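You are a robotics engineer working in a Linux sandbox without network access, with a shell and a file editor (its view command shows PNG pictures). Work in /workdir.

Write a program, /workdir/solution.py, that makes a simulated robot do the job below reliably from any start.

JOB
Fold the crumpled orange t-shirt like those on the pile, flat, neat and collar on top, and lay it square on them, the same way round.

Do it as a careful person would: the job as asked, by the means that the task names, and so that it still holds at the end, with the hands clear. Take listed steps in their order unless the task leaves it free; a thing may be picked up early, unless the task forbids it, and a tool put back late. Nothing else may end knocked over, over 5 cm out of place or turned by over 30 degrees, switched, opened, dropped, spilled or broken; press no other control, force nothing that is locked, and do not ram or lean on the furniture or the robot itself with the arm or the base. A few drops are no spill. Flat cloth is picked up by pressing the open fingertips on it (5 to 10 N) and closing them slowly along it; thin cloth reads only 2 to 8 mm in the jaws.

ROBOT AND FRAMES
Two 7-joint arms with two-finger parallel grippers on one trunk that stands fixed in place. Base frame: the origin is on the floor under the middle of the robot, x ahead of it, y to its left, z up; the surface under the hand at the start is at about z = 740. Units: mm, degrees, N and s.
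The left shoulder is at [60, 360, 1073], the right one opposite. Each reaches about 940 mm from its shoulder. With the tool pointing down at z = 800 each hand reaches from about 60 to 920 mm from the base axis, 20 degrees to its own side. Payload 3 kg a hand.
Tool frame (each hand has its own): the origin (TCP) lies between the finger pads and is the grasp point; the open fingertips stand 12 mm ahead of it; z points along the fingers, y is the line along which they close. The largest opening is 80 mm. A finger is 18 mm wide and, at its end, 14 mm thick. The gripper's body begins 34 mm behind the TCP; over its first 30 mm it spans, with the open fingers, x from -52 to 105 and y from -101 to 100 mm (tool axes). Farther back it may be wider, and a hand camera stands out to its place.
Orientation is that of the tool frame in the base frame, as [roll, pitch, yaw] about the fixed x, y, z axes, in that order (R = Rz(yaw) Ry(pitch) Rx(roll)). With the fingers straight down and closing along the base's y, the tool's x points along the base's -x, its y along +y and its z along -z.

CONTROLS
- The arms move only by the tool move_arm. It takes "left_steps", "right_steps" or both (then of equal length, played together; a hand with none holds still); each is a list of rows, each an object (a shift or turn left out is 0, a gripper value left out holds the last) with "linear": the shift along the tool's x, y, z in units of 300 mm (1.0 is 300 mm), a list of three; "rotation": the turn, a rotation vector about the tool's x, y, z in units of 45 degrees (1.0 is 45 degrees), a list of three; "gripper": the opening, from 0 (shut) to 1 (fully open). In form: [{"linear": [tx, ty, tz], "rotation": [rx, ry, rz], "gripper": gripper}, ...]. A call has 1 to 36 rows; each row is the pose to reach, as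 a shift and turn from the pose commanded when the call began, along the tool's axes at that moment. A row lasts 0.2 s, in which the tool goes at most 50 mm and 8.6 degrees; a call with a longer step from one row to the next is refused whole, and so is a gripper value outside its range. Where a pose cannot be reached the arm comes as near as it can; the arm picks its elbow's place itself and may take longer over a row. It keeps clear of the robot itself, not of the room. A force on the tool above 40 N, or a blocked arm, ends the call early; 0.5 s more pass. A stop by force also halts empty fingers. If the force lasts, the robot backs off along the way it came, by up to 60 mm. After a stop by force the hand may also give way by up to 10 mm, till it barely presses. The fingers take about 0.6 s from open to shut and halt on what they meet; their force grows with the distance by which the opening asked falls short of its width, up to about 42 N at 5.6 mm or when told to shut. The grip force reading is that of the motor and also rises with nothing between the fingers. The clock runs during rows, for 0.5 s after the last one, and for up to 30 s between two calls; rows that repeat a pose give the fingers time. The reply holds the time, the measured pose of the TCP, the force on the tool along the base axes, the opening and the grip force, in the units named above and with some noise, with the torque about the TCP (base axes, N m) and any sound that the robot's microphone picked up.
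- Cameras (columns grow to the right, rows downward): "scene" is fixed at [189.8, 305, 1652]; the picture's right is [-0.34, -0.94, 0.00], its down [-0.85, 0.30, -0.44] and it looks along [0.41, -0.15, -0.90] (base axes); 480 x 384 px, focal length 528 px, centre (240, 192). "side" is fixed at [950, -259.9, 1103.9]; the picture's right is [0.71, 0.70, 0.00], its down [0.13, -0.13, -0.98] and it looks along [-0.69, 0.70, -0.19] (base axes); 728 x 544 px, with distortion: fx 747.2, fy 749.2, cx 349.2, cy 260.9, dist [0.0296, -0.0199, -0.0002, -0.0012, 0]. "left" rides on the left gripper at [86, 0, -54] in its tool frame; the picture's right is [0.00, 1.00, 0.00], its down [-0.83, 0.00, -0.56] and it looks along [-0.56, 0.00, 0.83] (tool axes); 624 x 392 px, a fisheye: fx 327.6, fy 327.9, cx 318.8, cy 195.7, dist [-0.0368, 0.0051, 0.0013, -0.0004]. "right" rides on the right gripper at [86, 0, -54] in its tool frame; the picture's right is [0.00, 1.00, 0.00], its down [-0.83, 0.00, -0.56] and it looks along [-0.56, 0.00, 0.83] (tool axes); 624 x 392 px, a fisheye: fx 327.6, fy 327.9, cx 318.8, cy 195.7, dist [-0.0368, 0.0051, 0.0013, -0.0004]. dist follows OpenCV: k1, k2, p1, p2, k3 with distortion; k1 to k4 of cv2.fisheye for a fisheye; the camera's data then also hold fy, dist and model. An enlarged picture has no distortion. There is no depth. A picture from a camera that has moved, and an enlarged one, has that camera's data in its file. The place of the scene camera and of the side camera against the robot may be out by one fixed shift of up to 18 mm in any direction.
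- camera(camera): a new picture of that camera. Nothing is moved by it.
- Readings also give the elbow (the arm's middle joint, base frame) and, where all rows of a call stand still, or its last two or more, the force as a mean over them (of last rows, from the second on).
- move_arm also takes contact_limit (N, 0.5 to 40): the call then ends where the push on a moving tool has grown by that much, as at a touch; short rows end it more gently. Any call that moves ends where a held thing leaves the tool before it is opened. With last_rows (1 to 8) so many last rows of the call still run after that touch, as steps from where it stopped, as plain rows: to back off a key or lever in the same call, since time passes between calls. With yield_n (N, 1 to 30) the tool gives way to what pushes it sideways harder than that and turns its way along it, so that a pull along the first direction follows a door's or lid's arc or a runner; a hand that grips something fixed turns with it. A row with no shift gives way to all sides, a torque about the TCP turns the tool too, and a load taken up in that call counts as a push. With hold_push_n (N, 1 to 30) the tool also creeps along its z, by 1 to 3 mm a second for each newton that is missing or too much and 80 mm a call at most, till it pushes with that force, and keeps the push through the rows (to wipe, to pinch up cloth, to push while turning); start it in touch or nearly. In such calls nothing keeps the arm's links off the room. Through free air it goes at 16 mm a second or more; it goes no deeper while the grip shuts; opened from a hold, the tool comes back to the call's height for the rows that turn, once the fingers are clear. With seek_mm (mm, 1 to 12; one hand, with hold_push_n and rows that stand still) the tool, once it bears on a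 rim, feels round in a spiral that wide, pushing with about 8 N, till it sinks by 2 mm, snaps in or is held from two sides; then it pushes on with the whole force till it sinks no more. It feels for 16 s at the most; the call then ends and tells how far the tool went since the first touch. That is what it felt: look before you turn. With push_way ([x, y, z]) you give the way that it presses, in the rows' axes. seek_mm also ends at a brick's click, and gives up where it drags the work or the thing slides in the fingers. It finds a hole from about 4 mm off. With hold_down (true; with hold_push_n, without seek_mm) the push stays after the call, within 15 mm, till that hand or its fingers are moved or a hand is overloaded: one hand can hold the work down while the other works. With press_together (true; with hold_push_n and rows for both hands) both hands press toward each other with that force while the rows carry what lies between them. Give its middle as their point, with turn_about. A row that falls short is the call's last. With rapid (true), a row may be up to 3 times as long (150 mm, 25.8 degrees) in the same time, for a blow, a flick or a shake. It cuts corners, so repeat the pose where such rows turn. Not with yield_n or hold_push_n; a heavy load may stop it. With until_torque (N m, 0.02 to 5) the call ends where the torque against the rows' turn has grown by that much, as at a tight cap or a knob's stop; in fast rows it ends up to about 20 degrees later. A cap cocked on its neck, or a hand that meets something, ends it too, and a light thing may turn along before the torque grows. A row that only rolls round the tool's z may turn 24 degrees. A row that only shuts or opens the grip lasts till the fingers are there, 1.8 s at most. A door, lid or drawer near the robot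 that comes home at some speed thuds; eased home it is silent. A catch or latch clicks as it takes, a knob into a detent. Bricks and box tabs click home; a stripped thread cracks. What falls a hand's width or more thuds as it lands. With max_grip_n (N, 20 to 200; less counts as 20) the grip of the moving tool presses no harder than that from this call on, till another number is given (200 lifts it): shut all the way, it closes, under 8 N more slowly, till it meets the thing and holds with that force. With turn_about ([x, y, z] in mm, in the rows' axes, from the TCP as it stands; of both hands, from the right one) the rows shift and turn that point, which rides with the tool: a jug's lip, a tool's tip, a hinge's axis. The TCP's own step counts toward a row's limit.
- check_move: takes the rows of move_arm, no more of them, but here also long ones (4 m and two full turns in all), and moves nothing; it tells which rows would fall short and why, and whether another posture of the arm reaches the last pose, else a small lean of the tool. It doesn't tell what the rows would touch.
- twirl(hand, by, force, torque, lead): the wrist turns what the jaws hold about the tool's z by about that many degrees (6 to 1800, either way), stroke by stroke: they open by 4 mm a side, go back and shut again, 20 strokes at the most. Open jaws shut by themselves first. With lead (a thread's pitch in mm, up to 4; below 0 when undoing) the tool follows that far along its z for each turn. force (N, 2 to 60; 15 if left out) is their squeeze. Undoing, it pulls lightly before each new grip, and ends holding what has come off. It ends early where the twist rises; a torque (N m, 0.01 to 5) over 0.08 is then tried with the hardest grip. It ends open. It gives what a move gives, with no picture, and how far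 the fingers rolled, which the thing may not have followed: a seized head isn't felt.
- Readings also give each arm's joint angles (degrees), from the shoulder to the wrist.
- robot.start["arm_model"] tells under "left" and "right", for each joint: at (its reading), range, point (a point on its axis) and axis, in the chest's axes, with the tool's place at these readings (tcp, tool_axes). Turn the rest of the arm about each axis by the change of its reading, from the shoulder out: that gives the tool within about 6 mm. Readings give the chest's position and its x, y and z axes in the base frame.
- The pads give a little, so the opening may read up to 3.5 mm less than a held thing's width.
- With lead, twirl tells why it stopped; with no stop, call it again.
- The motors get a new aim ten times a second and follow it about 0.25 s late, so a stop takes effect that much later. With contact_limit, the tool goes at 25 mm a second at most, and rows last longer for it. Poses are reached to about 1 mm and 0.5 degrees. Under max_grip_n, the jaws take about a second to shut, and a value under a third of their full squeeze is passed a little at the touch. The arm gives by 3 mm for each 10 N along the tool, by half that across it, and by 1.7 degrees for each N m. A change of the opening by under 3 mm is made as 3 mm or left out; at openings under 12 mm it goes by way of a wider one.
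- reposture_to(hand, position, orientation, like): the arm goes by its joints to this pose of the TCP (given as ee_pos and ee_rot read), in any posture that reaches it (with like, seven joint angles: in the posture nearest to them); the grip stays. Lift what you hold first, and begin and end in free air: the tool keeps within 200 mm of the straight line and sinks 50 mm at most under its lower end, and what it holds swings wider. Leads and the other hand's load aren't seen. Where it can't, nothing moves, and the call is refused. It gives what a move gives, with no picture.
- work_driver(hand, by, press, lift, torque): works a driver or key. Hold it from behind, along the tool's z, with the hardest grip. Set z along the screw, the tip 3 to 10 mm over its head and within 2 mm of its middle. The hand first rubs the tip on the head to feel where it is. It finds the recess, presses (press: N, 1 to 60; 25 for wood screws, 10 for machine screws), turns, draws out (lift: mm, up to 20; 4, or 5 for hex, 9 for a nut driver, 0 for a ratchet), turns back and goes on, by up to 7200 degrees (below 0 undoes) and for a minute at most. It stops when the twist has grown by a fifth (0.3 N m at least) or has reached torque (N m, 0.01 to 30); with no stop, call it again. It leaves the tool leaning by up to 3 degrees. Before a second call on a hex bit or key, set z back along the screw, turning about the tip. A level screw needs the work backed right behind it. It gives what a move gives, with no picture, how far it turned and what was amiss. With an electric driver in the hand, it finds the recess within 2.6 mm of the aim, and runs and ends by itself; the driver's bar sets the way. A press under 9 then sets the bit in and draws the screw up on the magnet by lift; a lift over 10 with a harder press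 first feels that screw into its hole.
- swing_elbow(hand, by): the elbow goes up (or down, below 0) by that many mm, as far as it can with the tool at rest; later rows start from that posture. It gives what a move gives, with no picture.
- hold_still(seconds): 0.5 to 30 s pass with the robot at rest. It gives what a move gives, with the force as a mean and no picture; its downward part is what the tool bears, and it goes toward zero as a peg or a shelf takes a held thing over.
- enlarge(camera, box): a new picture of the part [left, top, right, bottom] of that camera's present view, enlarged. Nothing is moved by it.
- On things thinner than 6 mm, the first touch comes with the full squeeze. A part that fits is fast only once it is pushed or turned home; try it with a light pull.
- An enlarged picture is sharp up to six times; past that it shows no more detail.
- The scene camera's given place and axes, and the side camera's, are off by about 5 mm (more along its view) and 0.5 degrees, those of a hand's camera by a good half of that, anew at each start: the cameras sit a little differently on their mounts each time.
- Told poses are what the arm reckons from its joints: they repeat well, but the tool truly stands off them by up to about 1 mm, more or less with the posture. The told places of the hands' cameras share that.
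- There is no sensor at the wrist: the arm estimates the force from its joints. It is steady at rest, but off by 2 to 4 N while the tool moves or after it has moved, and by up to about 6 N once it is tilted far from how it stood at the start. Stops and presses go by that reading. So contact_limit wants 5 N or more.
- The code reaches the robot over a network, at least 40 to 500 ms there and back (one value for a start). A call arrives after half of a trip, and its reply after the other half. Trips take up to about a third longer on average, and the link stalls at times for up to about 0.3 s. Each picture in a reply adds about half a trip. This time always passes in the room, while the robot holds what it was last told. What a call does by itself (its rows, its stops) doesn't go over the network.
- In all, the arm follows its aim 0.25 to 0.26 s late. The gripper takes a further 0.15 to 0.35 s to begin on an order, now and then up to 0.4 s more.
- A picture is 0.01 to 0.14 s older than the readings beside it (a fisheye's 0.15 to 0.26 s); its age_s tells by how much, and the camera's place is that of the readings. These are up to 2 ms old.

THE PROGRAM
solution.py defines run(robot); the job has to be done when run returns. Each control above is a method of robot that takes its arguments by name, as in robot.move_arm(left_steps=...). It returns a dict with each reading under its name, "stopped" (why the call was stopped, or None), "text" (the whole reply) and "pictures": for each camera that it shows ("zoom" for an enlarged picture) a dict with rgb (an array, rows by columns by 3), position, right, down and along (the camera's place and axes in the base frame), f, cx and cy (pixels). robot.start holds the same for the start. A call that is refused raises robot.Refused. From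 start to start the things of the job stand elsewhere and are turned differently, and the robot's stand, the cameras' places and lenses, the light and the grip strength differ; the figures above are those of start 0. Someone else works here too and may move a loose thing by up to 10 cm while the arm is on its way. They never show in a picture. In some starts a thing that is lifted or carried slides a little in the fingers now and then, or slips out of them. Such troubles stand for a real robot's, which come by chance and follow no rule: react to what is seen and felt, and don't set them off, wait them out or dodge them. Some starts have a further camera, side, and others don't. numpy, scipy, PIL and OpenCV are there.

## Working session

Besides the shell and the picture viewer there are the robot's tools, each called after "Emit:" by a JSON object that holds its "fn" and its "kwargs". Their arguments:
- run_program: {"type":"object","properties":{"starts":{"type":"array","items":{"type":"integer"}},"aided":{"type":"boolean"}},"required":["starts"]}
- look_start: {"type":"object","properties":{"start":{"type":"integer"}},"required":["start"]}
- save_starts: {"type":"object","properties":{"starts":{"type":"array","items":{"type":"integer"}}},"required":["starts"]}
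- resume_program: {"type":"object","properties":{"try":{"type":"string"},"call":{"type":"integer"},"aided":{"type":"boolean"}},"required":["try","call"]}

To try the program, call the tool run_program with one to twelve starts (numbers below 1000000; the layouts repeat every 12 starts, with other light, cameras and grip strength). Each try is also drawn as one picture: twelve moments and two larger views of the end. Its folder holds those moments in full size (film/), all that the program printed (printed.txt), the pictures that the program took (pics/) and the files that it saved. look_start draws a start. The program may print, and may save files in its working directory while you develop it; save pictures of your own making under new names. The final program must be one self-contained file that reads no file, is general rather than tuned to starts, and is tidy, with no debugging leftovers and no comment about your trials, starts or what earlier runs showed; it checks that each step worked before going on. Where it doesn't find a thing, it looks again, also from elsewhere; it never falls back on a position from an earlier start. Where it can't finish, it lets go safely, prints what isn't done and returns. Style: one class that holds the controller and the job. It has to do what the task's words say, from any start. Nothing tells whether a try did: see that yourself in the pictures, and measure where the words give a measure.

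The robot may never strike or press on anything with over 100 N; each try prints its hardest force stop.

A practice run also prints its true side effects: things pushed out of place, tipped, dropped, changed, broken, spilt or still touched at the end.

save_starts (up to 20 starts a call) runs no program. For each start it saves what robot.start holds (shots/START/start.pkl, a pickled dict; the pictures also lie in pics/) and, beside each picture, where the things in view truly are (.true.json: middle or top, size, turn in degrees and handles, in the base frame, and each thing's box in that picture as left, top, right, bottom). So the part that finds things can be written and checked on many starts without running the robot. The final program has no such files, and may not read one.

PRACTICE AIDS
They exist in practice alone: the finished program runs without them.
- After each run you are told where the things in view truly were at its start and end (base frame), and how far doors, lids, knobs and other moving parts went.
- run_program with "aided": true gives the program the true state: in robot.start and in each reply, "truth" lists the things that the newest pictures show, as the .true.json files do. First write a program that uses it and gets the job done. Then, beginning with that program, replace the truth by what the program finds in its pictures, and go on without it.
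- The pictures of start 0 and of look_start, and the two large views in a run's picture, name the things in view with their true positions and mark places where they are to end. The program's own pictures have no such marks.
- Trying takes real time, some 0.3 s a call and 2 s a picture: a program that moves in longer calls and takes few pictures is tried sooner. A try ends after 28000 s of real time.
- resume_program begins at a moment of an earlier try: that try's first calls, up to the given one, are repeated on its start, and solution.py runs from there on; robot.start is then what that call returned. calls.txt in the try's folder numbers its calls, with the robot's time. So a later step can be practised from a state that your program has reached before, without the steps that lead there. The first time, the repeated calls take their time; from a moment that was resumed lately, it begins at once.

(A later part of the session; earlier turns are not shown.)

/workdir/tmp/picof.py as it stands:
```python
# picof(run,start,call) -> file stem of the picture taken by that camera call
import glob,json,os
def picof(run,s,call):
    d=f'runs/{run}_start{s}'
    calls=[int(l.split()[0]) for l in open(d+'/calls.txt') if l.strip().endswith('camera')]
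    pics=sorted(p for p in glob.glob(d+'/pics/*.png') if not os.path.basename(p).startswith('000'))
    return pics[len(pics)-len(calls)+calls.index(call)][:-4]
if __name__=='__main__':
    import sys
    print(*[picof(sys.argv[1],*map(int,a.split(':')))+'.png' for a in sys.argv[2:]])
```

```bash
cd /workdir && cat tmp/dev.py; cat tmp/ed.py; cat tmp/story.sh
```

```text
import time as _time, sys as _sys
class _Stop(Exception): pass
class _Count:
    def __init__(self, robot): self._r = robot; self.n = 0; self.shirt = None; self.pile = {}
    def __getattr__(self, k):
        v = getattr(self._r, k)
        if k in ("move_arm", "camera", "enlarge", "hold_still", "check_move", "reposture_to", "swing_elbow"):
            def f(**kw):
                self.n += 1
                r = v(**kw)
                if k == "camera":
                    t = r.get("truth")
                    for x in (t.get("things") if isinstance(t, dict) else t) or []:
                        if x["name"] == "orange t-shirt": self.shirt = x
                        else: self.pile[x["centre"][2] > 760] = (x["centre"][:2], x["yaw"])
                if k != "camera":
                    with open("full.txt", "a") as f: print(f"--- #{self.n} {k}", {a: (len(b) if a.endswith("steps") else b) for a, b in kw.items()}, "\n" + r["text"], file=f)
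                return r
            return f
        return v

class Dev(ShirtFolder):
    t0 = _time.time(); k = 0; sn = {}
    def note(self, tag, *what):
        r = self.state
        np.set_printoptions(precision=1, suppress=True, legacy="1.25")
        with open("log.txt", "a") as f:
            if tag == "move":
                tail = [t for t in r["text"].split("chest axes")[1].split("\n")[1:] if t and "so far" not in t and "as much as was asked" not in t]
                tail += [t.replace("out of reach, approached as far as the arm can", "SHORT") for t in r["text"].split("\n") if "out of reach" in t]
                print(f"  #{self.robot.n} t={r['time']} ({_time.time()-self.t0:.0f})", *[f"{s[0]}{np.round(r[s+'_ee_pos'],0).astype(int).tolist()} F{np.round(r[s+'_contact_force']).astype(int).tolist()} o{r[s+'_opening']} j{np.round(r[s+'_joint angles'])[[2,3,5,6]].astype(int).tolist()}".replace(", ", ",") for s in HANDS], *(["!!", tail] if tail else []), file=f)
            elif tag == "snap":
                c = "side" if "side" in self.robot.start["pictures"] else "scene"; Dev.sn[Dev.k] = Dev.sn.get(Dev.k, 0) + 1
                cv2.imwrite(f"snap{Dev.k:02d}_{Dev.sn[Dev.k]}.png", self.robot.camera(camera=c)["pictures"][c]["rgb"][:, :, ::-1])
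            elif tag == "hands":
                Dev.sn[-Dev.k] = Dev.sn.get(-Dev.k, 0) + 1; cv2.imwrite(f"hands{Dev.k:02d}_{Dev.sn[-Dev.k]}.png", np.hstack([self.robot.camera(camera=h)["pictures"][h]["rgb"][:, :, ::-1] for h in HANDS]))
            elif tag == "map":
                Dev.k += 1
                cv2.imwrite(f"map{Dev.k:02d}.png", np.dstack([what[0][:, :, ::-1], 254 + what[1]]).astype(np.uint8))
                x = self.robot.shirt
                print(f"map {Dev.k} after call {self.robot.n}", *([x["top_z"], "own", np.int32(x["own_corners"]).tolist(), "neck", x["neck"], "cor", np.int32(x["corners"]).tolist(), self.robot.pile] if x else []), file=f)
            elif tag == "STEP" and what[0] == STOP_AT:
                raise _Stop()
            elif tag == "pat":
                self.robot.camera(camera="left"); print("pat", *what, self.robot.shirt and self.robot.shirt["top_z"], file=f)
            elif tag == "print":
                print("truth", self.robot.shirt and self.robot.shirt["centre"], file=f)
            elif tag == "end":
                for pose in (place(self.pile.at(0, 330), 110, -90, (0, -30)),):
                    self.travel({"right": raised(pose, 200)}, 80); self.move({"right": [pose]})
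                    cv2.imwrite(what[0] if what else "end_side.png", self.robot.camera(camera="right")["pictures"]["right"]["rgb"][:, :, ::-1])
                    self.move({"right": [raised(pose, 200)]})
            else:
                print(tag, *[round(w, 1) if isinstance(w, float) else w for w in what], file=f)

    def carry(self, ways, *a, **k):
        global DROP
        ShirtFolder.carry(self, ways, *a, **k)
        if DROP and _sys._getframe(1).f_code.co_name == DROP[0]:
            hands, DROP = DROP[1], None
            self.note("TEST DROP", hands)
            self.play({h: [self.aim[h]] * 3 for h in hands}, 40.0)
            self.play({h: [self.aim[h]] for h in hands}, 0.0)

def which_start(robot):
    p = np.array(robot.start["pictures"]["scene"]["position"])
    k = min(KEYS, key=lambda k: np.linalg.norm(p - KEYS[k]))
    return k if np.linalg.norm(p - KEYS[k]) < 0.3 else None

def run(robot):
    v = VARIANTS.get(which_start(robot), {}) if "scene" in robot.start["pictures"] else {}
    globals().update(v)
    f = Dev(_Count(robot)); f.note("variant", v)
    try:
        f.run()
    except _Stop: pass

KEYS = {0: [189.8, 305.0, 1652.0], 1: [279.4, -148.9, 1673.0], 2: [238.5, 26.8, 1648.8], 3: [749.1, -46.3, 1616.7], 4: [425.0, -43.8, 1704.7], 5: [634.1, -5.1, 1641.8], 6: [822.7, -96.6, 1614.4], 7: [231.3, 169.4, 1648.5], 8: [797.5, 203.6, 1639.9], 9: [203.2, -99.7, 1630.9], 10: [298.8, 242.2, 1640.9], 11: [198.1, -272.2, 1630.0], 12: [277.5, 145.9, 1612.4], 13: [547.9, -122.7, 1687.2], 14: [612.8, -87.8, 1595.1], 15: [730.0, -75.6, 1569.9], 16: [323.0, -143.4, 1627.4], 17: [613.2, -101.6, 1604.0], 18: [321.0, 69.0, 1599.9], 19: [467.2, -0.5, 1659.9], 22: [223.1,176.8,1632.3], 24: [490.8,287.1,1631.5], 34: [570.1,291.5,1631.1], 36: [539.3,304.8,1586.7]}
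MOST_SECONDS = 560
STOP_AT = DROP = None
_R = dict(STOP_AT="fold_far_side", MOST_SECONDS=430)
VARIANTS = {3: dict(_R, DROP=("draw_out", ["left"])), 10: dict(_R, DROP=("draw_out", ["right"])), 11: dict(_R, DROP=("draw_out", ["right"])),
            5: dict(_R, DROP=("draw_out", HANDS))}
class Ed:
    def __init__(s, f='main.py'): s.f = f; s.t = open(f).read()
    def rep(s, a, b):
        assert s.t.count(a) == 1, (s.t.count(a), a)
        s.t = s.t.replace(a, b)
    def between(s, a, b, new):
        assert s.t.count(a) == 1, (s.t.count(a), a)
        i = s.t.index(a); j = s.t.index(b, i)
        s.t = s.t[:i] + new + s.t[j:]
    def save(s): open(s.f, 'w').write(s.t)
#!/bin/bash
# story.sh RUN starts...
r=$1; shift
for s in "$@"; do echo -n "== $s: "; grep -E "^(STEP|SETBACK|TEST|length|map|refused|hanging|lay flaws|strip flaws)|passed its limit" runs/${r}_start$s/log.txt | sed -E -e 's/^map ([0-9]+).*/m\1/' -e 's/^STEP ([a-z_]+).*/\1/' -e 's/^  (#[0-9]+).*/[40N \1]/' -e 's/SETBACK (the shirt |the )?/!/' -e 's/(strip flaws \[[^]]*\]).*/\1/' -e 's/ flaws //' -e "s/hanging \{'left': ([0-9]+)[^:]*: ([0-9]+).*/hang \1,\2/" | tr '\n' ' '; echo; done
```

```bash
cd /workdir && cat tmp/scooptab.py; cat tmp/pregrip.py; ls runs | grep -E "^03[5-7]" | tr '\n' ' '
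```

```text
# scooptab.py hand RUN starts: per call of the packet scoop: gap/tilt/force/moment, then openings in the lift
import sys,re,numpy as np
sys.path.insert(0,'.')
from main import *
hand,run_=sys.argv[1:3]
for s in sys.argv[3].split(','):
    L=open(f'runs/{run_}_start{s}/log.txt').read().split('\n')
    B={int(b.split()[0]):b for b in open(f'runs/{run_}_start{s}/full.txt').read().split('--- #')[1:]}
    for i in [i for i,l in enumerate(L) if l.startswith('STEP lay_on')][:2]:
        d=next((d for d in range(i,len(L)) if L[d].startswith('dip right')),None)
        if d is None: continue
        n=int(L[d+1].split()[0][1:]); out=[]; os_=[]
        for k in [k for k in B if k>=n-1][:14]:
            st={a:eval(v) for a,v in re.findall(r'^(\w+(?: angles)?): (\[.*\]|[-\d.]+)$',B[k],re.M)}
            o=st[hand+'_opening']; R=Rotation.from_euler('xyz',st[hand+'_ee_rot'],degrees=True)
            tips=R.apply([[x,y*(o/2+14),12] for x in(-9,9) for y in(-1,1)]); gap=st[hand+'_ee_pos'][2]+tips[tips[:,1]>0,2].min()-740
            if o>20 and os_: break
            if o>20 or not os_: out.append(f"{gap:.1f}/{-np.degrees(R.apply([0,0,1])[1]):.0f}/{st[hand+'_contact_force'][2]:.0f}/{st[hand+'_moment'][0]:+.2f}")
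            if o<20 and (not os_ or o!=os_[-1]): os_.append(o)
        print(s,*out,os_[:4])
# pregrip.py hand RUN:starts ... : hand pictures over the packet's grips, laid flat, with the fingers' true landing places
import sys,re,cv2,json,numpy as np
sys.path.insert(0,'tmp'); sys.path.insert(0,'.')
from picof import picof
import main
from main import *
hand=sys.argv[1]; T=[]
for arg in sys.argv[2:]:
  run,ss=arg.split(':')
  for s in ss.split(','):
    L=open(f'runs/{run}_start{s}/log.txt').read().split('\n')
    i=next(i for i,l in enumerate(L) if l.startswith('STEP lay_on')); j=next(j for j in range(i,len(L)) if L[j].startswith("share"))
    cams=[int(l.split()[0]) for l in open(f'runs/{run}_start{s}/calls.txt') if l.strip().endswith('camera') and float(l.split()[1])>=float([x for x in L[:j] if x.startswith("  #")][-1].split()[1][2:])-0.05]
    d=next(d for d in range(j,len(L)) if L[d].startswith('dip right')); h=HANDS.index(hand)
    p=[np.array(eval(x)) for x in re.findall(r' [lr](\[.*?\])',L[d+1])][h]; o=[re.findall(r' o([\d.]+)',l)[h] for l in L[d+1:d+9] if l.startswith('  #')]
    n=int(L[d+1].split()[0][1:]); full=open(f'runs/{run}_start{s}/full.txt').read().split(f'--- #{n} ')[1]
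    R=Rotation.from_euler('xyz',eval(re.search(hand+r'_ee_rot: (\[.*?\])',full)[1]),degrees=True)
    st=picof(run,int(s),cams[h]); pic=json.load(open(st+'.json')); pic['rgb']=cv2.imread(st+'.png')[...,::-1]
    main.MAP_X,main.MAP_Y=np.meshgrid(p[0]+np.arange(75,-75,-.5),p[1]+np.arange(75,-75,-.5),indexing='ij')
    col,_=ShirtFolder.seen_at(pic,main.MAP_X,main.MAP_Y,740+8.0); t=np.uint8(col[...,::-1]).copy()
    for a in (-1,1):
        q=R.apply([[x,a*(float(o[0])/2+y),12] for x,y in((-9,0),(9,0),(9,14),(-9,14))]); cv2.polylines(t,[np.int32(150-2*q[:,1::-1])],True,(255,0,0),1)
    cv2.putText(t,f'{run} s{s} {o[-1]} '+L[d-1+h].split()[-1],(3,16),0,.55,(255,0,0),1); T.append(t)
T+=[0*T[0]]*(-len(T)%6)
cv2.imwrite('tmp/c.png',np.vstack([np.hstack(T[i:i+6]) for i in range(0,len(T),6)]))
035_start0 035_start1 035_start10 035_start11 035_start2 035_start3 035_start4 035_start5 035_start6 035_start7 035_start8 035_start9 036_start0 036_start1 036_start10 036_start11 036_start2 036_start3 036_start4 036_start5 036_start6 036_start7 036_start8 036_start9 037_start10 037_start11 037_start12 037_start13 037_start14 037_start16 037_start18 037_start19 037_start20 037_start21 037_start3 037_start5 
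```

```bash
cd /workdir && for h in left right; do echo $h; python tmp/scooptab.py $h 037 12,13,14,16,19,20,21; done
```

```text
left
12 3.1/5/2/+0.08 1.3/6/2/+0.14 2.3/6/2/-0.06 1.8/6/4/-0.07 3.2/6/4/-0.19 2.2/8/6/-0.01 5.7/8/9/-0.11 [7.4, 7.1, 6.8]
13 1.2/4/5/-0.20 1.3/4/8/-0.26 2.6/4/8/-0.24 1.7/5/8/-0.22 3.3/4/12/+0.02 1.7/6/9/-0.02 4.3/6/11/+0.01 [8.8, 6.6, 6.4]
14 4.0/4/2/+0.14 0.8/6/3/+0.06 1.9/6/3/-0.16 1.9/6/3/-0.15 3.7/6/4/+0.17 1.7/8/5/-0.04 6.4/9/12/-0.27 [10.0, 8.2, 8.0]
16 3.8/5/1/-0.44 1.3/6/4/-0.58 2.8/6/4/-0.47 2.0/7/5/-0.29 3.8/7/5/-0.24 2.2/9/4/-0.39 6.4/9/10/-0.10 [8.0, 7.2, 6.8]
19 1.3/5/3/-0.19 1.6/4/6/+0.01 3.2/4/8/-0.05 1.3/6/7/-0.11 3.2/5/9/-0.17 1.7/7/9/-0.25 5.2/7/13/-0.34 [8.8, 7.7]
20 3.1/4/3/+0.09 1.4/5/4/-0.14 3.1/5/7/-0.06 1.8/6/5/+0.13 3.7/6/8/-0.03 2.5/8/10/+0.27 3.8/8/10/+0.03 [8.6, 6.9]
20 4.3/4/1/+0.18 1.6/6/1/+0.02 3.1/6/3/-0.01 1.7/7/2/+0.08 3.5/7/3/+0.16 2.1/9/2/+0.10 5.0/9/6/+0.14 [6.9]
21 3.2/4/2/-0.02 1.5/5/3/-0.25 2.6/5/4/-0.14 1.8/6/4/-0.10 3.4/6/6/+0.02 2.5/8/6/-0.04 4.1/8/3/+0.11 6.7/9/5/+0.05 [7.6, 7.0, 6.8]
right
12 2.2/4/6/+0.06 1.2/4/8/-0.18 2.2/4/8/-0.06 2.4/4/7/+0.03 3.9/4/7/+0.09 2.1/6/9/+0.03 5.3/6/10/+0.08 [8.6, 8.2, 8.0]
13 2.9/4/0/+0.04 1.4/4/1/-0.05 2.4/4/2/-0.07 2.1/5/2/-0.04 3.5/5/4/+0.06 2.1/7/5/+0.18 7.0/7/8/+0.18 [8.8, 8.0, 7.6]
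14 1.1/4/3/-0.12 0.4/4/4/-0.37 2.0/3/4/-0.21 2.0/3/4/-0.21 2.9/3/6/-0.13 1.9/5/4/-0.36 4.1/5/7/-0.24 [7.9, 7.5, 7.1]
16 2.4/4/3/-0.11 1.5/4/6/-0.14 2.4/4/5/-0.24 1.9/5/6/-0.11 3.9/4/6/-0.29 1.8/7/6/-0.10 5.0/7/8/-0.08 [8.0, 7.6, 7.2]
19 2.8/4/0/+0.00 0.7/5/1/-0.03 2.7/5/1/-0.19 1.5/6/2/+0.00 3.2/6/3/+0.09 2.0/8/2/-0.01 5.1/7/6/-0.09 [10.1, 9.2, 9.0]
20 2.4/3/3/-0.27 1.1/4/4/-0.29 2.8/4/3/-0.30 1.3/5/4/-0.31 3.2/5/5/-0.30 2.1/6/4/-0.19 6.4/6/9/+0.00 [9.6, 9.2]
20 2.7/4/3/-0.16 1.1/4/5/-0.31 2.4/5/6/-0.27 2.0/5/5/-0.22 3.4/5/8/-0.31 1.9/7/6/-0.29 4.4/7/8/-0.14 [10.6, 9.9]
21 1.3/4/5/+0.29 1.8/3/6/-0.16 3.2/3/8/-0.07 1.2/5/7/+0.11 3.1/4/8/+0.18 2.1/6/8/+0.08 4.3/6/4/+0.05 5.5/6/6/-0.10 [8.4, 8.1]
```

```bash
cd /workdir && python tmp/pregrip.py left 037:12,13,14,16,19,20,21 036:1,2,4,6,8,9 2>&1 | tail -3; bash tmp/story.sh 036 0 1 2 3 4 5 6 7 8 9 10 11 | cut -c1-330
```

```text
  File "/workdir/tmp/pregrip.py", line 12, in <module>
    i=next(i for i,l in enumerate(L) if l.startswith('STEP lay_on')); j=next(j for j in range(i,len(L)) if L[j].startswith("share"))
StopIteration
== 0: m1 shake_out TEST DROP ['left'] !slipped from the left hand open_out length 732.0 m2 m3 m4 fold_near_side m5 lay[ 0.2  0.2  0.5  0.3  0.3  0.4 -0.2] 
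== 1: m1 shake_out m2 m3 fold_near_side m4 lay[ 0.5  0.2  0.1  0.3  0.2  0.4 -0.2] fold_far_side m5 strip[0.2 0.1 0.2 0.1] fold_in_half refused it found no way there; nothing moved m6 m7 lay_on_pile m8 !a shoulder stayed on the table m9 lay_on_pile m10 hang 114,157 hang 124,145 hang 128,139 m11 m12 [40N #206] m13 m14 
== 2: m1 shake_out m2 m3 fold_near_side m4 lay[ 0.2  0.4  0.6  0.5  0.2  0.1 -0. ] fold_far_side m5 strip[0.2 0.5 0.6 0. ] fold_in_half m6 m7 lay_on_pile m8 hang 139,150 hang 143,148 m9 m10 [40N #174] m11 m12 
== 3: m1 shake_out TEST DROP ['left'] !slipped from the left hand open_out length 766.0 m2 m3 !collar does not show open_out length 764.0 m4 take_tip length 758.0 m5 m6 !collar does not show open_out length 760.0 m7 take_tip length 748.0 !is not in view open_out length 750.0 m8 m9 !collar does not show open_out length 750.0 m10 
== 4: m1 shake_out m2 m3 fold_near_side m4 lay[0.3 0.5 1.  0.9 0.2 0.3 0.4] fold_near_side m5 fold_near_side m6 lay[0.4 0.6 0.3 0.4 0.3 0.1 0.6] fold_far_side m7 strip[0.3 0.9 0.5 0.6] fold_in_half m8 m9 lay_on_pile m10 hang 120,147 hang 128,137 hang 132,135 m11 m12 m13 m14 
== 5: m1 shake_out TEST DROP ('left', 'right') !slipped from the right and the left hand m2 shake_out m3 !collar does not show open_out length 682.0 m4 m5 !collar does not show open_out length 700.0 m6 take_tip length 738.0 m7 m8 !collar does not show open_out length 734.0 m9 shake_out !slipped from the left hand open_out length
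== 6: m1 shake_out m2 m3 fold_near_side m4 lay[0.5 0.3 0.5 0.7 0.4 0.6 0.3] fold_far_side m5 strip[0.3 0.8 0.6 0.7] fold_in_half m6 m7 lay_on_pile m8 hang 127,147 hang 133,139 m9 m10 [40N #182] m11 m12 
== 7: m1 shake_out m2 TEST DROP ['left'] !slipped from the left hand open_out length 760.0 m3 m4 m5 fold_near_side m6 lay[ 0.3  0.3  0.6  0.1  0.6  1.  -0.2] 
== 8: m1 shake_out m2 TEST DROP ['right'] !slipped from the right hand open_out length 672.0 m3 shake_out !lies out of reach m4 shake_out !lies out of reach m5 shake_out !lies out of reach m6 take_tip length 708.0 m7 take_tip length 728.0 m8 take_tip length 754.0 m9 m10 !collar does not show open_out length 762.0 m11 take_tip le
== 9: m1 shake_out m2 m3 fold_near_side m4 lay[ 0.4  0.3  0.6  0.2  0.1  0.  -0.2] fold_far_side m5 strip[ 0.2  0.2  0.7 -0.1] fold_in_half m6 m7 lay_on_pile m8 !a shoulder stayed on the table m9 lay_on_pile m10 hang 123,156 hang 131,148 hang 135,142 m11 m12 m13 m14 
== 10: m1 shake_out TEST DROP ['right'] !slipped from the right hand open_out length 450.0 m2 take_tip length 450.0 m3 take_tip length 450.0 m4 take_tip length 450.0 m5 shake_out m6 refused it found no way there; nothing moved !is no longer where it was seen open_out length 572.0 m7 take_tip length 704.0 m8 m9 !collar does not s
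== 11: m1 shake_out TEST DROP ['right'] !slipped from the right hand open_out length 776.0 m2 take_tip length 724.0 !is not in view open_out length 730.0 !is not in view open_out length 738.0 !is not in view open_out length 744.0 !is not in view open_out length 744.0 !is not in view open_out length 744.0 !is not in view open_out
```

```bash
cd /workdir && python tmp/pregrip.py left 037:12,13,14,16,19,20,21 036:1,2,4,6,9 2>&1 | tail -3; cp tmp/c.png tmp/c1.png; python tmp/pregrip.py right 037:12,13,14,16,19,20,21 036:1,2,4,6,9 2>&1 | tail -3
```

```text
(no output)
```

View /workdir/tmp/c1.png

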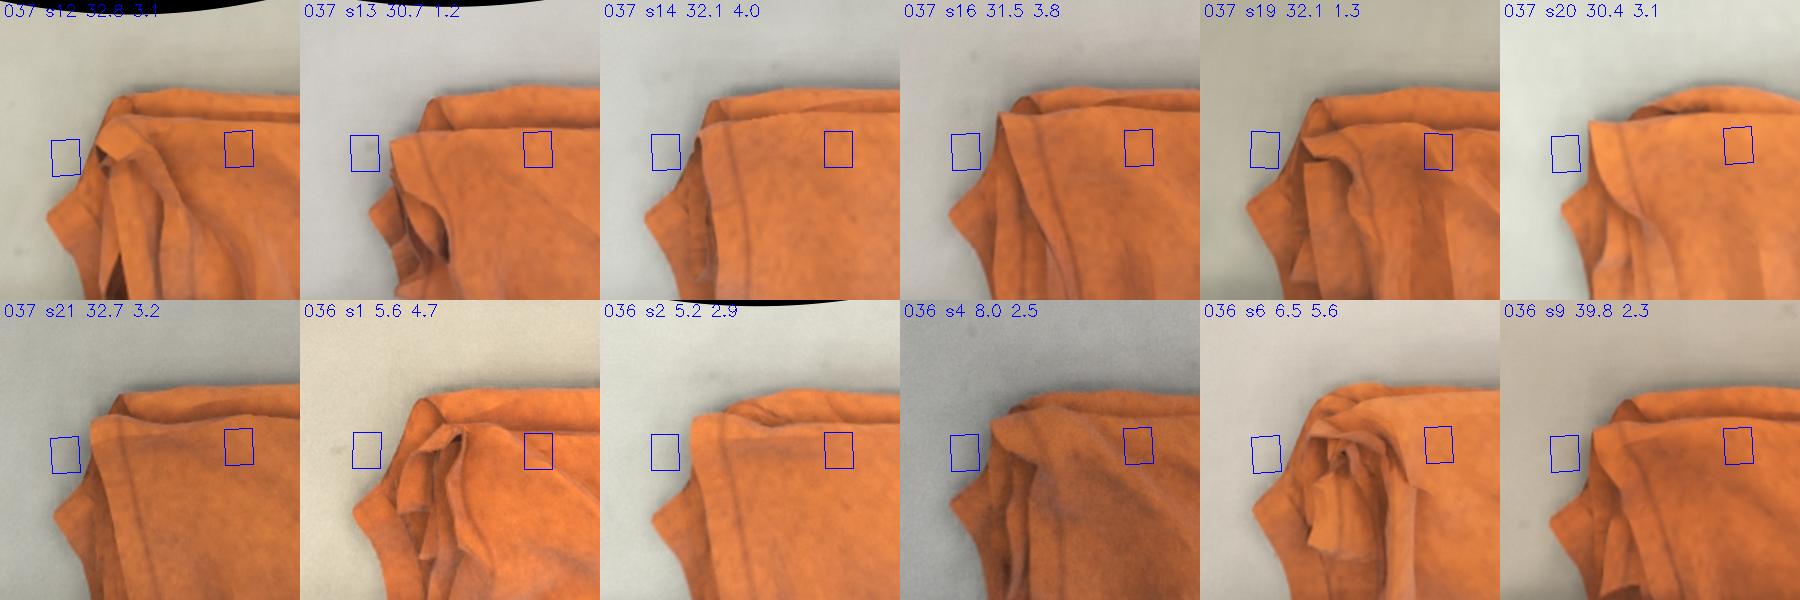

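View /workdir/tmp/c.png

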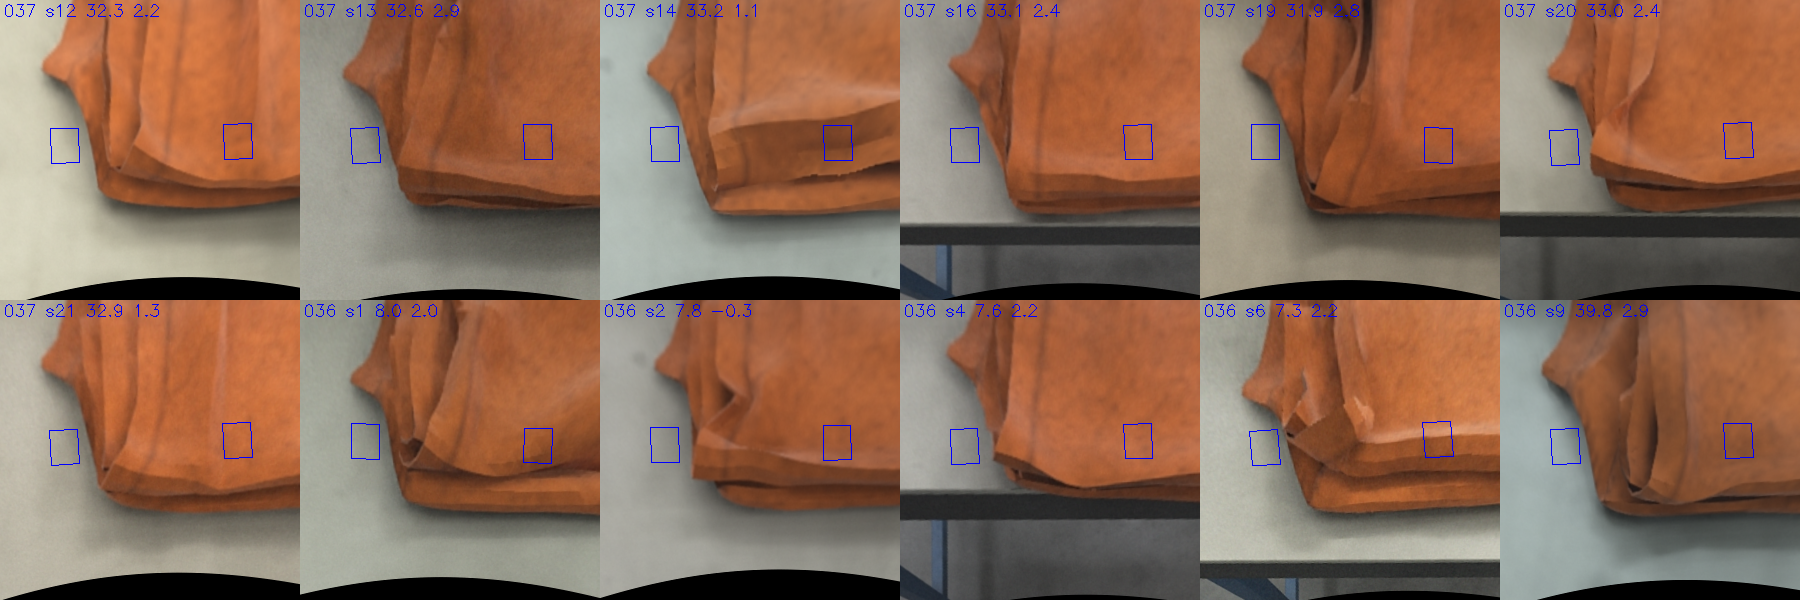

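```bash
cd /workdir && bash tmp/story.sh 035 0 1 2 3 4 5 6 7 8 9 10 | sed -e 's/.*\(== [0-9]*\):.*fold_in_half/\1/' | cut -c1-250; python tmp/pregrip.py left 035:0,1,2,3,4,5,6,7,8,9,10 2>&1 | tail -3; python tmp/scooptab.py left 035 0,1,2,3,4,5,6,7,8,9,10;  python tmp/scooptab.py left 036 1,2,4,6,9
```

```text
== 0 m6 m7 lay_on_pile m8 !a shoulder stayed on the table m9 lay_on_pile m10 hang 122,161 hang 136,149 hang 140,143 m11 m12 refused it found no way there; nothing moved 
== 1 refused it found no way there; nothing moved m6 m7 lay_on_pile m8 hang 130,147 hang 134,141 m9 [40N #156] 
== 2 m6 m7 lay_on_pile m8 hang 130,151 hang 138,145 m9 m10 [40N #176] 
== 3 m9 m10 lay_on_pile m11 hang 121,159 hang 136,143 m12 m13 
== 4 m8 m9 lay_on_pile m10 hang 128,152 hang 136,144 hang 140,140 m11 m12 
== 5 m6 m7 lay_on_pile m8 hang 118,145 hang 126,135 hang 130,133 m9 m10 [40N #178] 
== 6 m9 m10 lay_on_pile m11 hang 122,145 hang 130,137 m12 m13 
== 7 m6 m7 lay_on_pile m8 refused it found no way there; nothing moved hang 126,165 hang 138,151 hang 142,145 m9 m10 
== 8 m9 m10 lay_on_pile m11 !a shoulder stayed on the table m12 lay_on_pile m13 hang 123,148 hang 130,139 hang 134,135 m14 m15 
== 9 m6 m7 lay_on_pile m8 hang 147,149 m9 m10 
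== 10 m10 m11 lay_on_pile m12 hang 141,146 m13 m14 refused it found no way there; nothing moved 
0 1.3/5/2/+0.09 1.5/5/2/+0.11 6.0/5/8/+0.16 [7.1, 6.1]
0 0.6/5/4/+0.06 3.4/4/4/-0.17 5.9/4/8/+0.10 [8.3, 8.0, 7.7]
1 2.0/5/2/-0.17 1.4/5/3/-0.29 5.6/4/6/-0.26 [6.6, 5.9, 4.5]
2 3.4/4/2/-0.06 1.5/5/3/-0.14 6.5/5/7/-0.12 [7.8, 7.4, 7.0, 7.4]
3 2.0/5/3/+0.07 1.8/4/6/-0.05 7.5/4/10/-0.03 [8.4, 6.0]
4 5.2/4/3/+0.06 1.4/6/2/-0.20 9.2/6/11/+0.13 [9.0, 8.2, 7.6, 7.1]
5 5.0/4/2/-0.10 0.4/6/6/-0.32 6.9/6/7/-0.24 [5.7, 4.8, 4.5]
6 4.3/5/0/+0.28 2.2/6/1/+0.23 8.1/6/12/+0.32 [7.3, 7.0, 6.5]
7 2.3/5/2/+0.03 1.5/5/3/+0.01 6.3/5/7/+0.19 [8.4, 7.7, 7.5]
8 1.0/5/3/-0.13 2.2/4/3/-0.01 6.0/3/6/-0.16 [8.1, 7.3, 7.5]
8 2.7/4/3/-0.08 1.9/4/5/-0.15 6.3/4/9/-0.14 [8.6, 6.8, 6.5]
9 3.6/4/1/+0.18 1.4/5/4/+0.11 7.3/5/8/+0.14 [8.4, 6.7, 6.5]
10 4.3/5/3/+0.02 1.1/6/3/-0.04 7.7/6/11/+0.08 [9.6, 8.8, 8.6, 8.4]
1 4.7/4/2/-0.04 1.3/6/1/-0.10 7.8/6/9/-0.09 [6.6, 5.6]
1 5.1/4/2/-0.20 1.2/6/2/-0.02 8.2/6/9/+0.00 [8.0, 7.7, 7.3]
2 2.9/4/4/-0.31 1.3/5/6/-0.19 5.7/5/13/-0.01 [5.9, 5.5, 5.2]
4 2.5/4/7/-0.09 1.9/4/7/-0.23 6.8/4/12/-0.01 [9.0, 8.4, 8.0]
6 5.6/4/3/+0.26 0.7/7/5/+0.40 7.3/7/7/+0.35 [7.3, 7.0, 6.5, 6.8]
9 2.3/4/2/-0.05 1.3/4/5/-0.04 5.8/5/9/+0.19 [6.7, 4.8, 5.0]
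9 3.1/4/2/+0.06 1.0/5/3/-0.09 6.8/5/8/-0.13 [8.9, 8.4, 7.9, 7.7]
```

View /workdir/tmp/c.png

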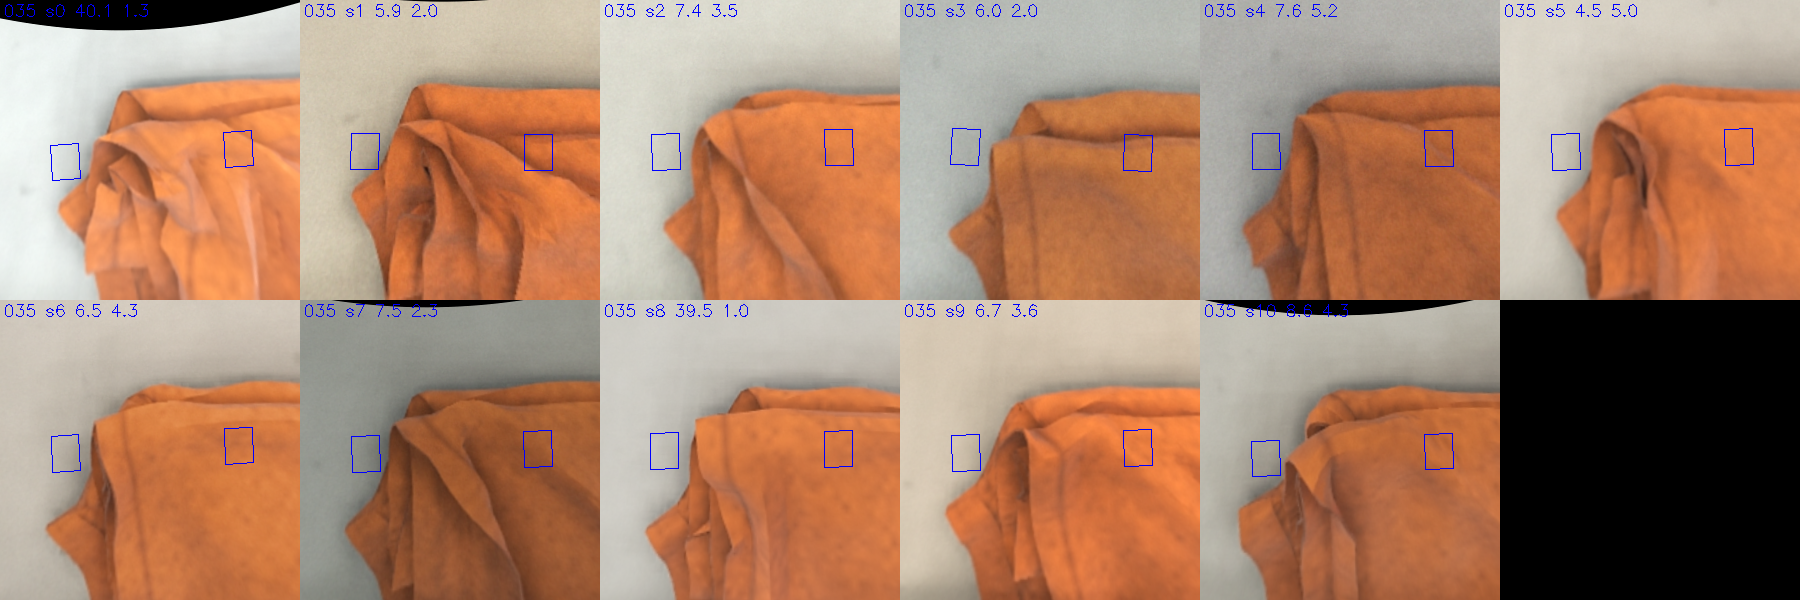

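```bash
cd /workdir && bash tmp/story.sh 037 12 13 14 16 18 19 20 21 | cut -c1-520; for s in 12 13 14 16 19 20 21; do echo "s$s"; grep -E "^(corners|bite|draw )" runs/037_start$s/log.txt | head -9 | tr '\n' ';'; echo; done
```

```text
== 12: m1 shake_out m2 m3 fold_near_side m4 lay[ 0.2  0.2  0.3  0.7  0.3  0.3 -0. ] fold_far_side m5 strip[0.1 0.3 0.6 0.3] fold_in_half m6 m7 lay_on_pile m8 hang 128,146 hang 132,138 m9 m10 m11 refused it found no way there; nothing moved 
== 13: m1 shake_out m2 m3 fold_near_side m4 lay[0.3 0.4 0.5 0.4 0.3 0.6 0.1] fold_far_side m5 strip[0.2 0.4 0.5 0.3] fold_in_half m6 m7 lay_on_pile m8 hang 48,170 !folded shirt has fallen open open_out length 450.0 m9 take_tip [40N #157] m10 take_tip !is no longer where it was seen m11 take_tip !is no longer where it was seen m12 take_tip !is no longer where it was seen m13 take_tip length 732.0 m14 m15 !collar does not show open_out length 732.0 m16 take_tip length 760.0 m17 m18 
== 14: m1 shake_out m2 m3 fold_near_side m4 lay[ 0.2  0.3  0.5  0.5  0.1  0.2 -0.2] fold_far_side m5 strip[0.1 0.2 0.4 0.1] fold_in_half m6 m7 lay_on_pile m8 hang 142,142 m9 m10 m11 
== 16: m1 shake_out m2 m3 fold_near_side m4 lay[0.2 0.7 0.1 0.4 0.1 0.1 0.5] fold_far_side m5 strip[0.2 0.7 0.5 0.4] fold_in_half m6 m7 lay_on_pile m8 hang 124,151 hang 133,142 hang 136,139 m9 m10 m11 
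== 18: m1 shake_out m2 m3 fold_near_side m4 lay[ 0.4  0.2  0.   0.5  0.5  0.1 -0.1] fold_far_side !lies out of reach m5 lay[ 0.3  0.3  0.   0.5  0.4  0.2 -0.1] fold_far_side !lies out of reach m6 lay[ 0.4  0.2  0.   0.6  0.5  0.2 -0.1] fold_far_side !lies out of reach m7 take_tip length 742.0 m8 m9 m10 take_tip [40N #117] length 754.0 m11 m12 m13 take_tip length 778.0 m14 m15 m16 fold_near_side m17 fold_near_side 
== 19: m1 shake_out m2 m3 fold_near_side m4 lay[ 0.2  0.3  0.8  0.1  0.3  0.5 -0.1] fold_far_side m5 strip[ 0.2  0.5  0.6 -0.1] fold_in_half m6 m7 lay_on_pile m8 refused it found no way there; nothing moved hang 125,160 hang 137,147 hang 141,142 m9 m10 m11 
== 20: m1 shake_out m2 m3 fold_near_side m4 lay[0.1 0.8 0.3 0.2 0.2 0.5 0.2] fold_far_side m5 strip[0.4 0.7 0.7 0.3] fold_in_half m6 m7 lay_on_pile m8 !a shoulder stayed on the table m9 lay_on_pile m10 !a shoulder stayed on the table m11 lay_on_pile m12 !a shoulder stayed on the table m13 take_tip m14 lay_on_pile m15 !a shoulder stayed on the table m16 lay_on_pile m17 !a shoulder stayed on the table 
== 21: m1 shake_out m2 m3 fold_near_side m4 lay[ 0.4  0.3  0.3  0.6  0.4  0.8 -0. ] fold_far_side m5 strip[0.2 0.4 0.5 0.1] fold_in_half m6 m7 lay_on_pile m8 hang 129,152 hang 137,144 m9 m10 m11 
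s12
corners [  -6. -109.] [  0. 110.];corners [ 659. -116.] [661. 105.];bite left -5.0 -2.0;bite right 0.0 -3.0;draw 400.8 230.0 0.0;corners [ 255. -120.] [263. 100.];corners [ 326. -112.] [330. 111.];bite left -4.5 -4.0;bite right -4.5 0.0;
s13
corners [ -10. -107.] [  1. 111.];corners [ 654. -112.] [659. 104.];bite left -7.0 -4.0;bite right -1.0 0.0;draw 70 50.0 0.0;corners [ 591. -123.] [592.  96.];corners [ 332. -111.] [324. 104.];bite left 1.5 -8.0;bite right -8.5 -6.0;
s14
corners [  -6. -104.] [  3. 109.];corners [ 661. -112.] [668. 115.];bite left 1.0 0.0;bite right -3.0 1.0;draw 135 109.3 0.0;corners [ 513. -101.] [518. 126.];corners [ 326. -113.] [332. 116.];bite left -6.5 0.0;bite right -4.5 2.0;
s16
corners [  -5. -109.] [ -2. 106.];corners [ 652. -116.] [653. 103.];bite left -2.0 -1.0;bite right -5.0 1.0;draw 185 134.4 0.0;corners [ 456. -113.] [451. 104.];corners [ 325. -111.] [322. 110.];bite left -0.5 -3.0;bite right -2.5 -4.0;
s19
corners [ -11. -112.] [  0. 105.];corners [ 656. -115.] [655. 110.];bite left 1.0 0.0;bite right -3.0 -1.0;draw 140 130.9 0.0;corners [506. -97.] [503. 124.];corners [ 330. -112.] [325. 114.];bite left -2.5 -3.0;bite right -4.5 0.0;
s20
corners [ -11. -110.] [  1. 107.];corners [ 654. -116.] [662. 105.];bite left -10.0 -2.0;bite right -8.0 4.0;draw 305 213.9 0.0;corners [ 333. -101.] [319. 112.];corners [ 329. -113.] [324. 115.];bite left 3.5 -6.0;bite right 0.5 -4.0;
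s21
corners [  -8. -106.] [  1. 109.];corners [ 657. -115.] [660. 110.];bite left -7.0 2.0;bite right -3.0 -1.0;draw 135 130.5 0.0;corners [511. -99.] [507. 123.];corners [ 327. -113.] [327. 112.];bite left -3.5 -2.0;bite right -9.5 3.0;
```

```bash
cd /workdir && grep -n -B4 -A2 "passed its limit" runs/037_start13/log.txt runs/037_start10/log.txt runs/037_start18/log.txt | cut -c1-330 | sed 's/runs.037_//'
```

```text
start13/log.txt-197-map 9 after call 154 824.0 own [[465, 204, 741], [394, 249, 777], [514, 252, 764], [620, 125, 798]] neck [438.0, 255.0, 748.0] cor [[644, 117, 788], [454, 355, 747], [348, 247, 769], [527, 55, 754]] {True: ([532.0, -291.0], -88.0), False: ([538.0, -295.0], -91.0)}
start13/log.txt-198-STEP take_tip 0 False
start13/log.txt-199-  #155 t=303.3 (2450) l[550,282,1292] F[-2,0,-1] o79.9 j[17,81,112,9] r[534,-109,902] F[0,0,-1] o79.9 j[6,116,65,-37]
start13/log.txt-200-  #156 t=305.2 (2452) l[550,282,1292] F[-2,0,-1] o79.9 j[17,81,112,9] r[533,-114,758] F[0,1,-1] o79.9 j[2,114,51,-29]
start13/log.txt:201:  #157 t=309.7 (2458) l[550,282,1292] F[-2,0,0] o79.9 j[17,81,112,9] r[537,-274,764] F[0,1,1] o79.8 j[-6,129,39,-35] !! ['stopped in row 20 (right hand): the force on the tool passed its limit at 40 N (the readings are from after the stop); the commanded pose is now the measured one']
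start13/log.txt-202-  #159 t=312.0 (2464) l[550,282,1292] F[-2,1,0] o79.9 j[17,81,112,9] r[536,-224,915] F[0,0,-2] o79.9 j[0,129,58,-44]
start13/log.txt-203-  #160 t=313.1 (2465) l[551,282,1292] F[-2,1,0] o79.9 j[17,81,112,9] r[535,-225,981] F[1,0,-3] o79.9 j[1,127,65,-49]
--
start10/log.txt-134-share right 3.1 1964
start10/log.txt-135-  #128 t=261.5 (2353) l[496,637,1291] F[2,-2,-2] o79.6 j[-14,79,110,-32] r[298,176,803] F[-1,0,1] o39.6 j[12,118,30,-2]
start10/log.txt-136-  #129 t=266.1 (2371) l[496,637,1291] F[2,-2,-2] o79.6 j[-14,79,110,-32] r[298,176,753] F[-1,1,1] o39.6 j[10,116,26,-1]
start10/log.txt-137-  #130 t=266.8 (2378) l[496,637,1291] F[2,-2,-2] o79.6 j[-14,79,110,-32] r[298,176,752] F[-1,-1,5] o39.6 j[10,116,26,-1]
start10/log.txt:138:  #131 t=267.8 (2385) l[496,637,1291] F[2,-2,-1] o79.6 j[-14,79,110,-32] r[298,177,753] F[0,1,1] o33.4 j[10,116,26,-1] !! ['stopped in row 1 (right hand): the force on the tool passed its limit at 40 N (the readings are from after the stop); the commanded pose is now the measured one']
start10/log.txt-139-  #132 t=269.1 (2396) l[496,637,1291] F[2,-1,-1] o79.6 j[-14,79,110,-32] r[298,176,752] F[0,1,0] o4.0 j[10,116,26,-1]
start10/log.txt-140-  #133 t=271.7 (2420) l[496,637,1290] F[2,-2,-1] o79.6 j[-14,79,110,-32] r[298,176,1190] F[0,1,-1] o4.0 j[20,96,80,-10]
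--
start18/log.txt-159-  #113 t=255.9 (2356) l[588,332,1291] F[0,2,1] o80.0 j[-15,72,114,1] r[517,-180,802] F[-1,0,-1] o40.0 j[-1,138,21,-96]
start18/log.txt-160-  #114 t=260.6 (2376) l[589,332,1291] F[0,0,0] o80.0 j[-15,72,114,1] r[517,-180,752] F[-1,0,0] o40.0 j[-1,136,15,-96]
start18/log.txt-161-  #115 t=261.6 (2384) l[588,332,1291] F[0,0,0] o80.0 j[-15,72,114,1] r[517,-180,752] F[-2,-2,6] o40.0 j[-1,136,15,-96]
start18/log.txt-162-  #116 t=263.3 (2396) l[588,332,1291] F[-1,0,1] o80.0 j[-15,72,114,1] r[517,-180,752] F[-1,-1,5] o20.1 j[0,136,15,-96]
start18/log.txt:163:  #117 t=264.4 (2405) l[588,332,1291] F[1,1,2] o80.0 j[-15,72,114,1] r[517,-180,752] F[0,0,1] o4.7 j[0,136,15,-96] !! ['stopped in row 1 (right hand): the force on the tool passed its limit at 40 N (the readings are from after the stop); the commanded pose is now the measured one']
start18/log.txt-164-  #118 t=265.8 (2414) l[588,332,1291] F[1,1,2] o80.0 j[-15,72,114,1] r[517,-180,752] F[-2,-2,6] o4.0 j[0,136,15,-96]
start18/log.txt-165-  #119 t=268.5 (2441) l[589,332,1291] F[1,1,1] o80.0 j[-15,72,114,1] r[518,-180,1190] F[-1,0,-3] o4.0 j[1,115,77,-96]
```

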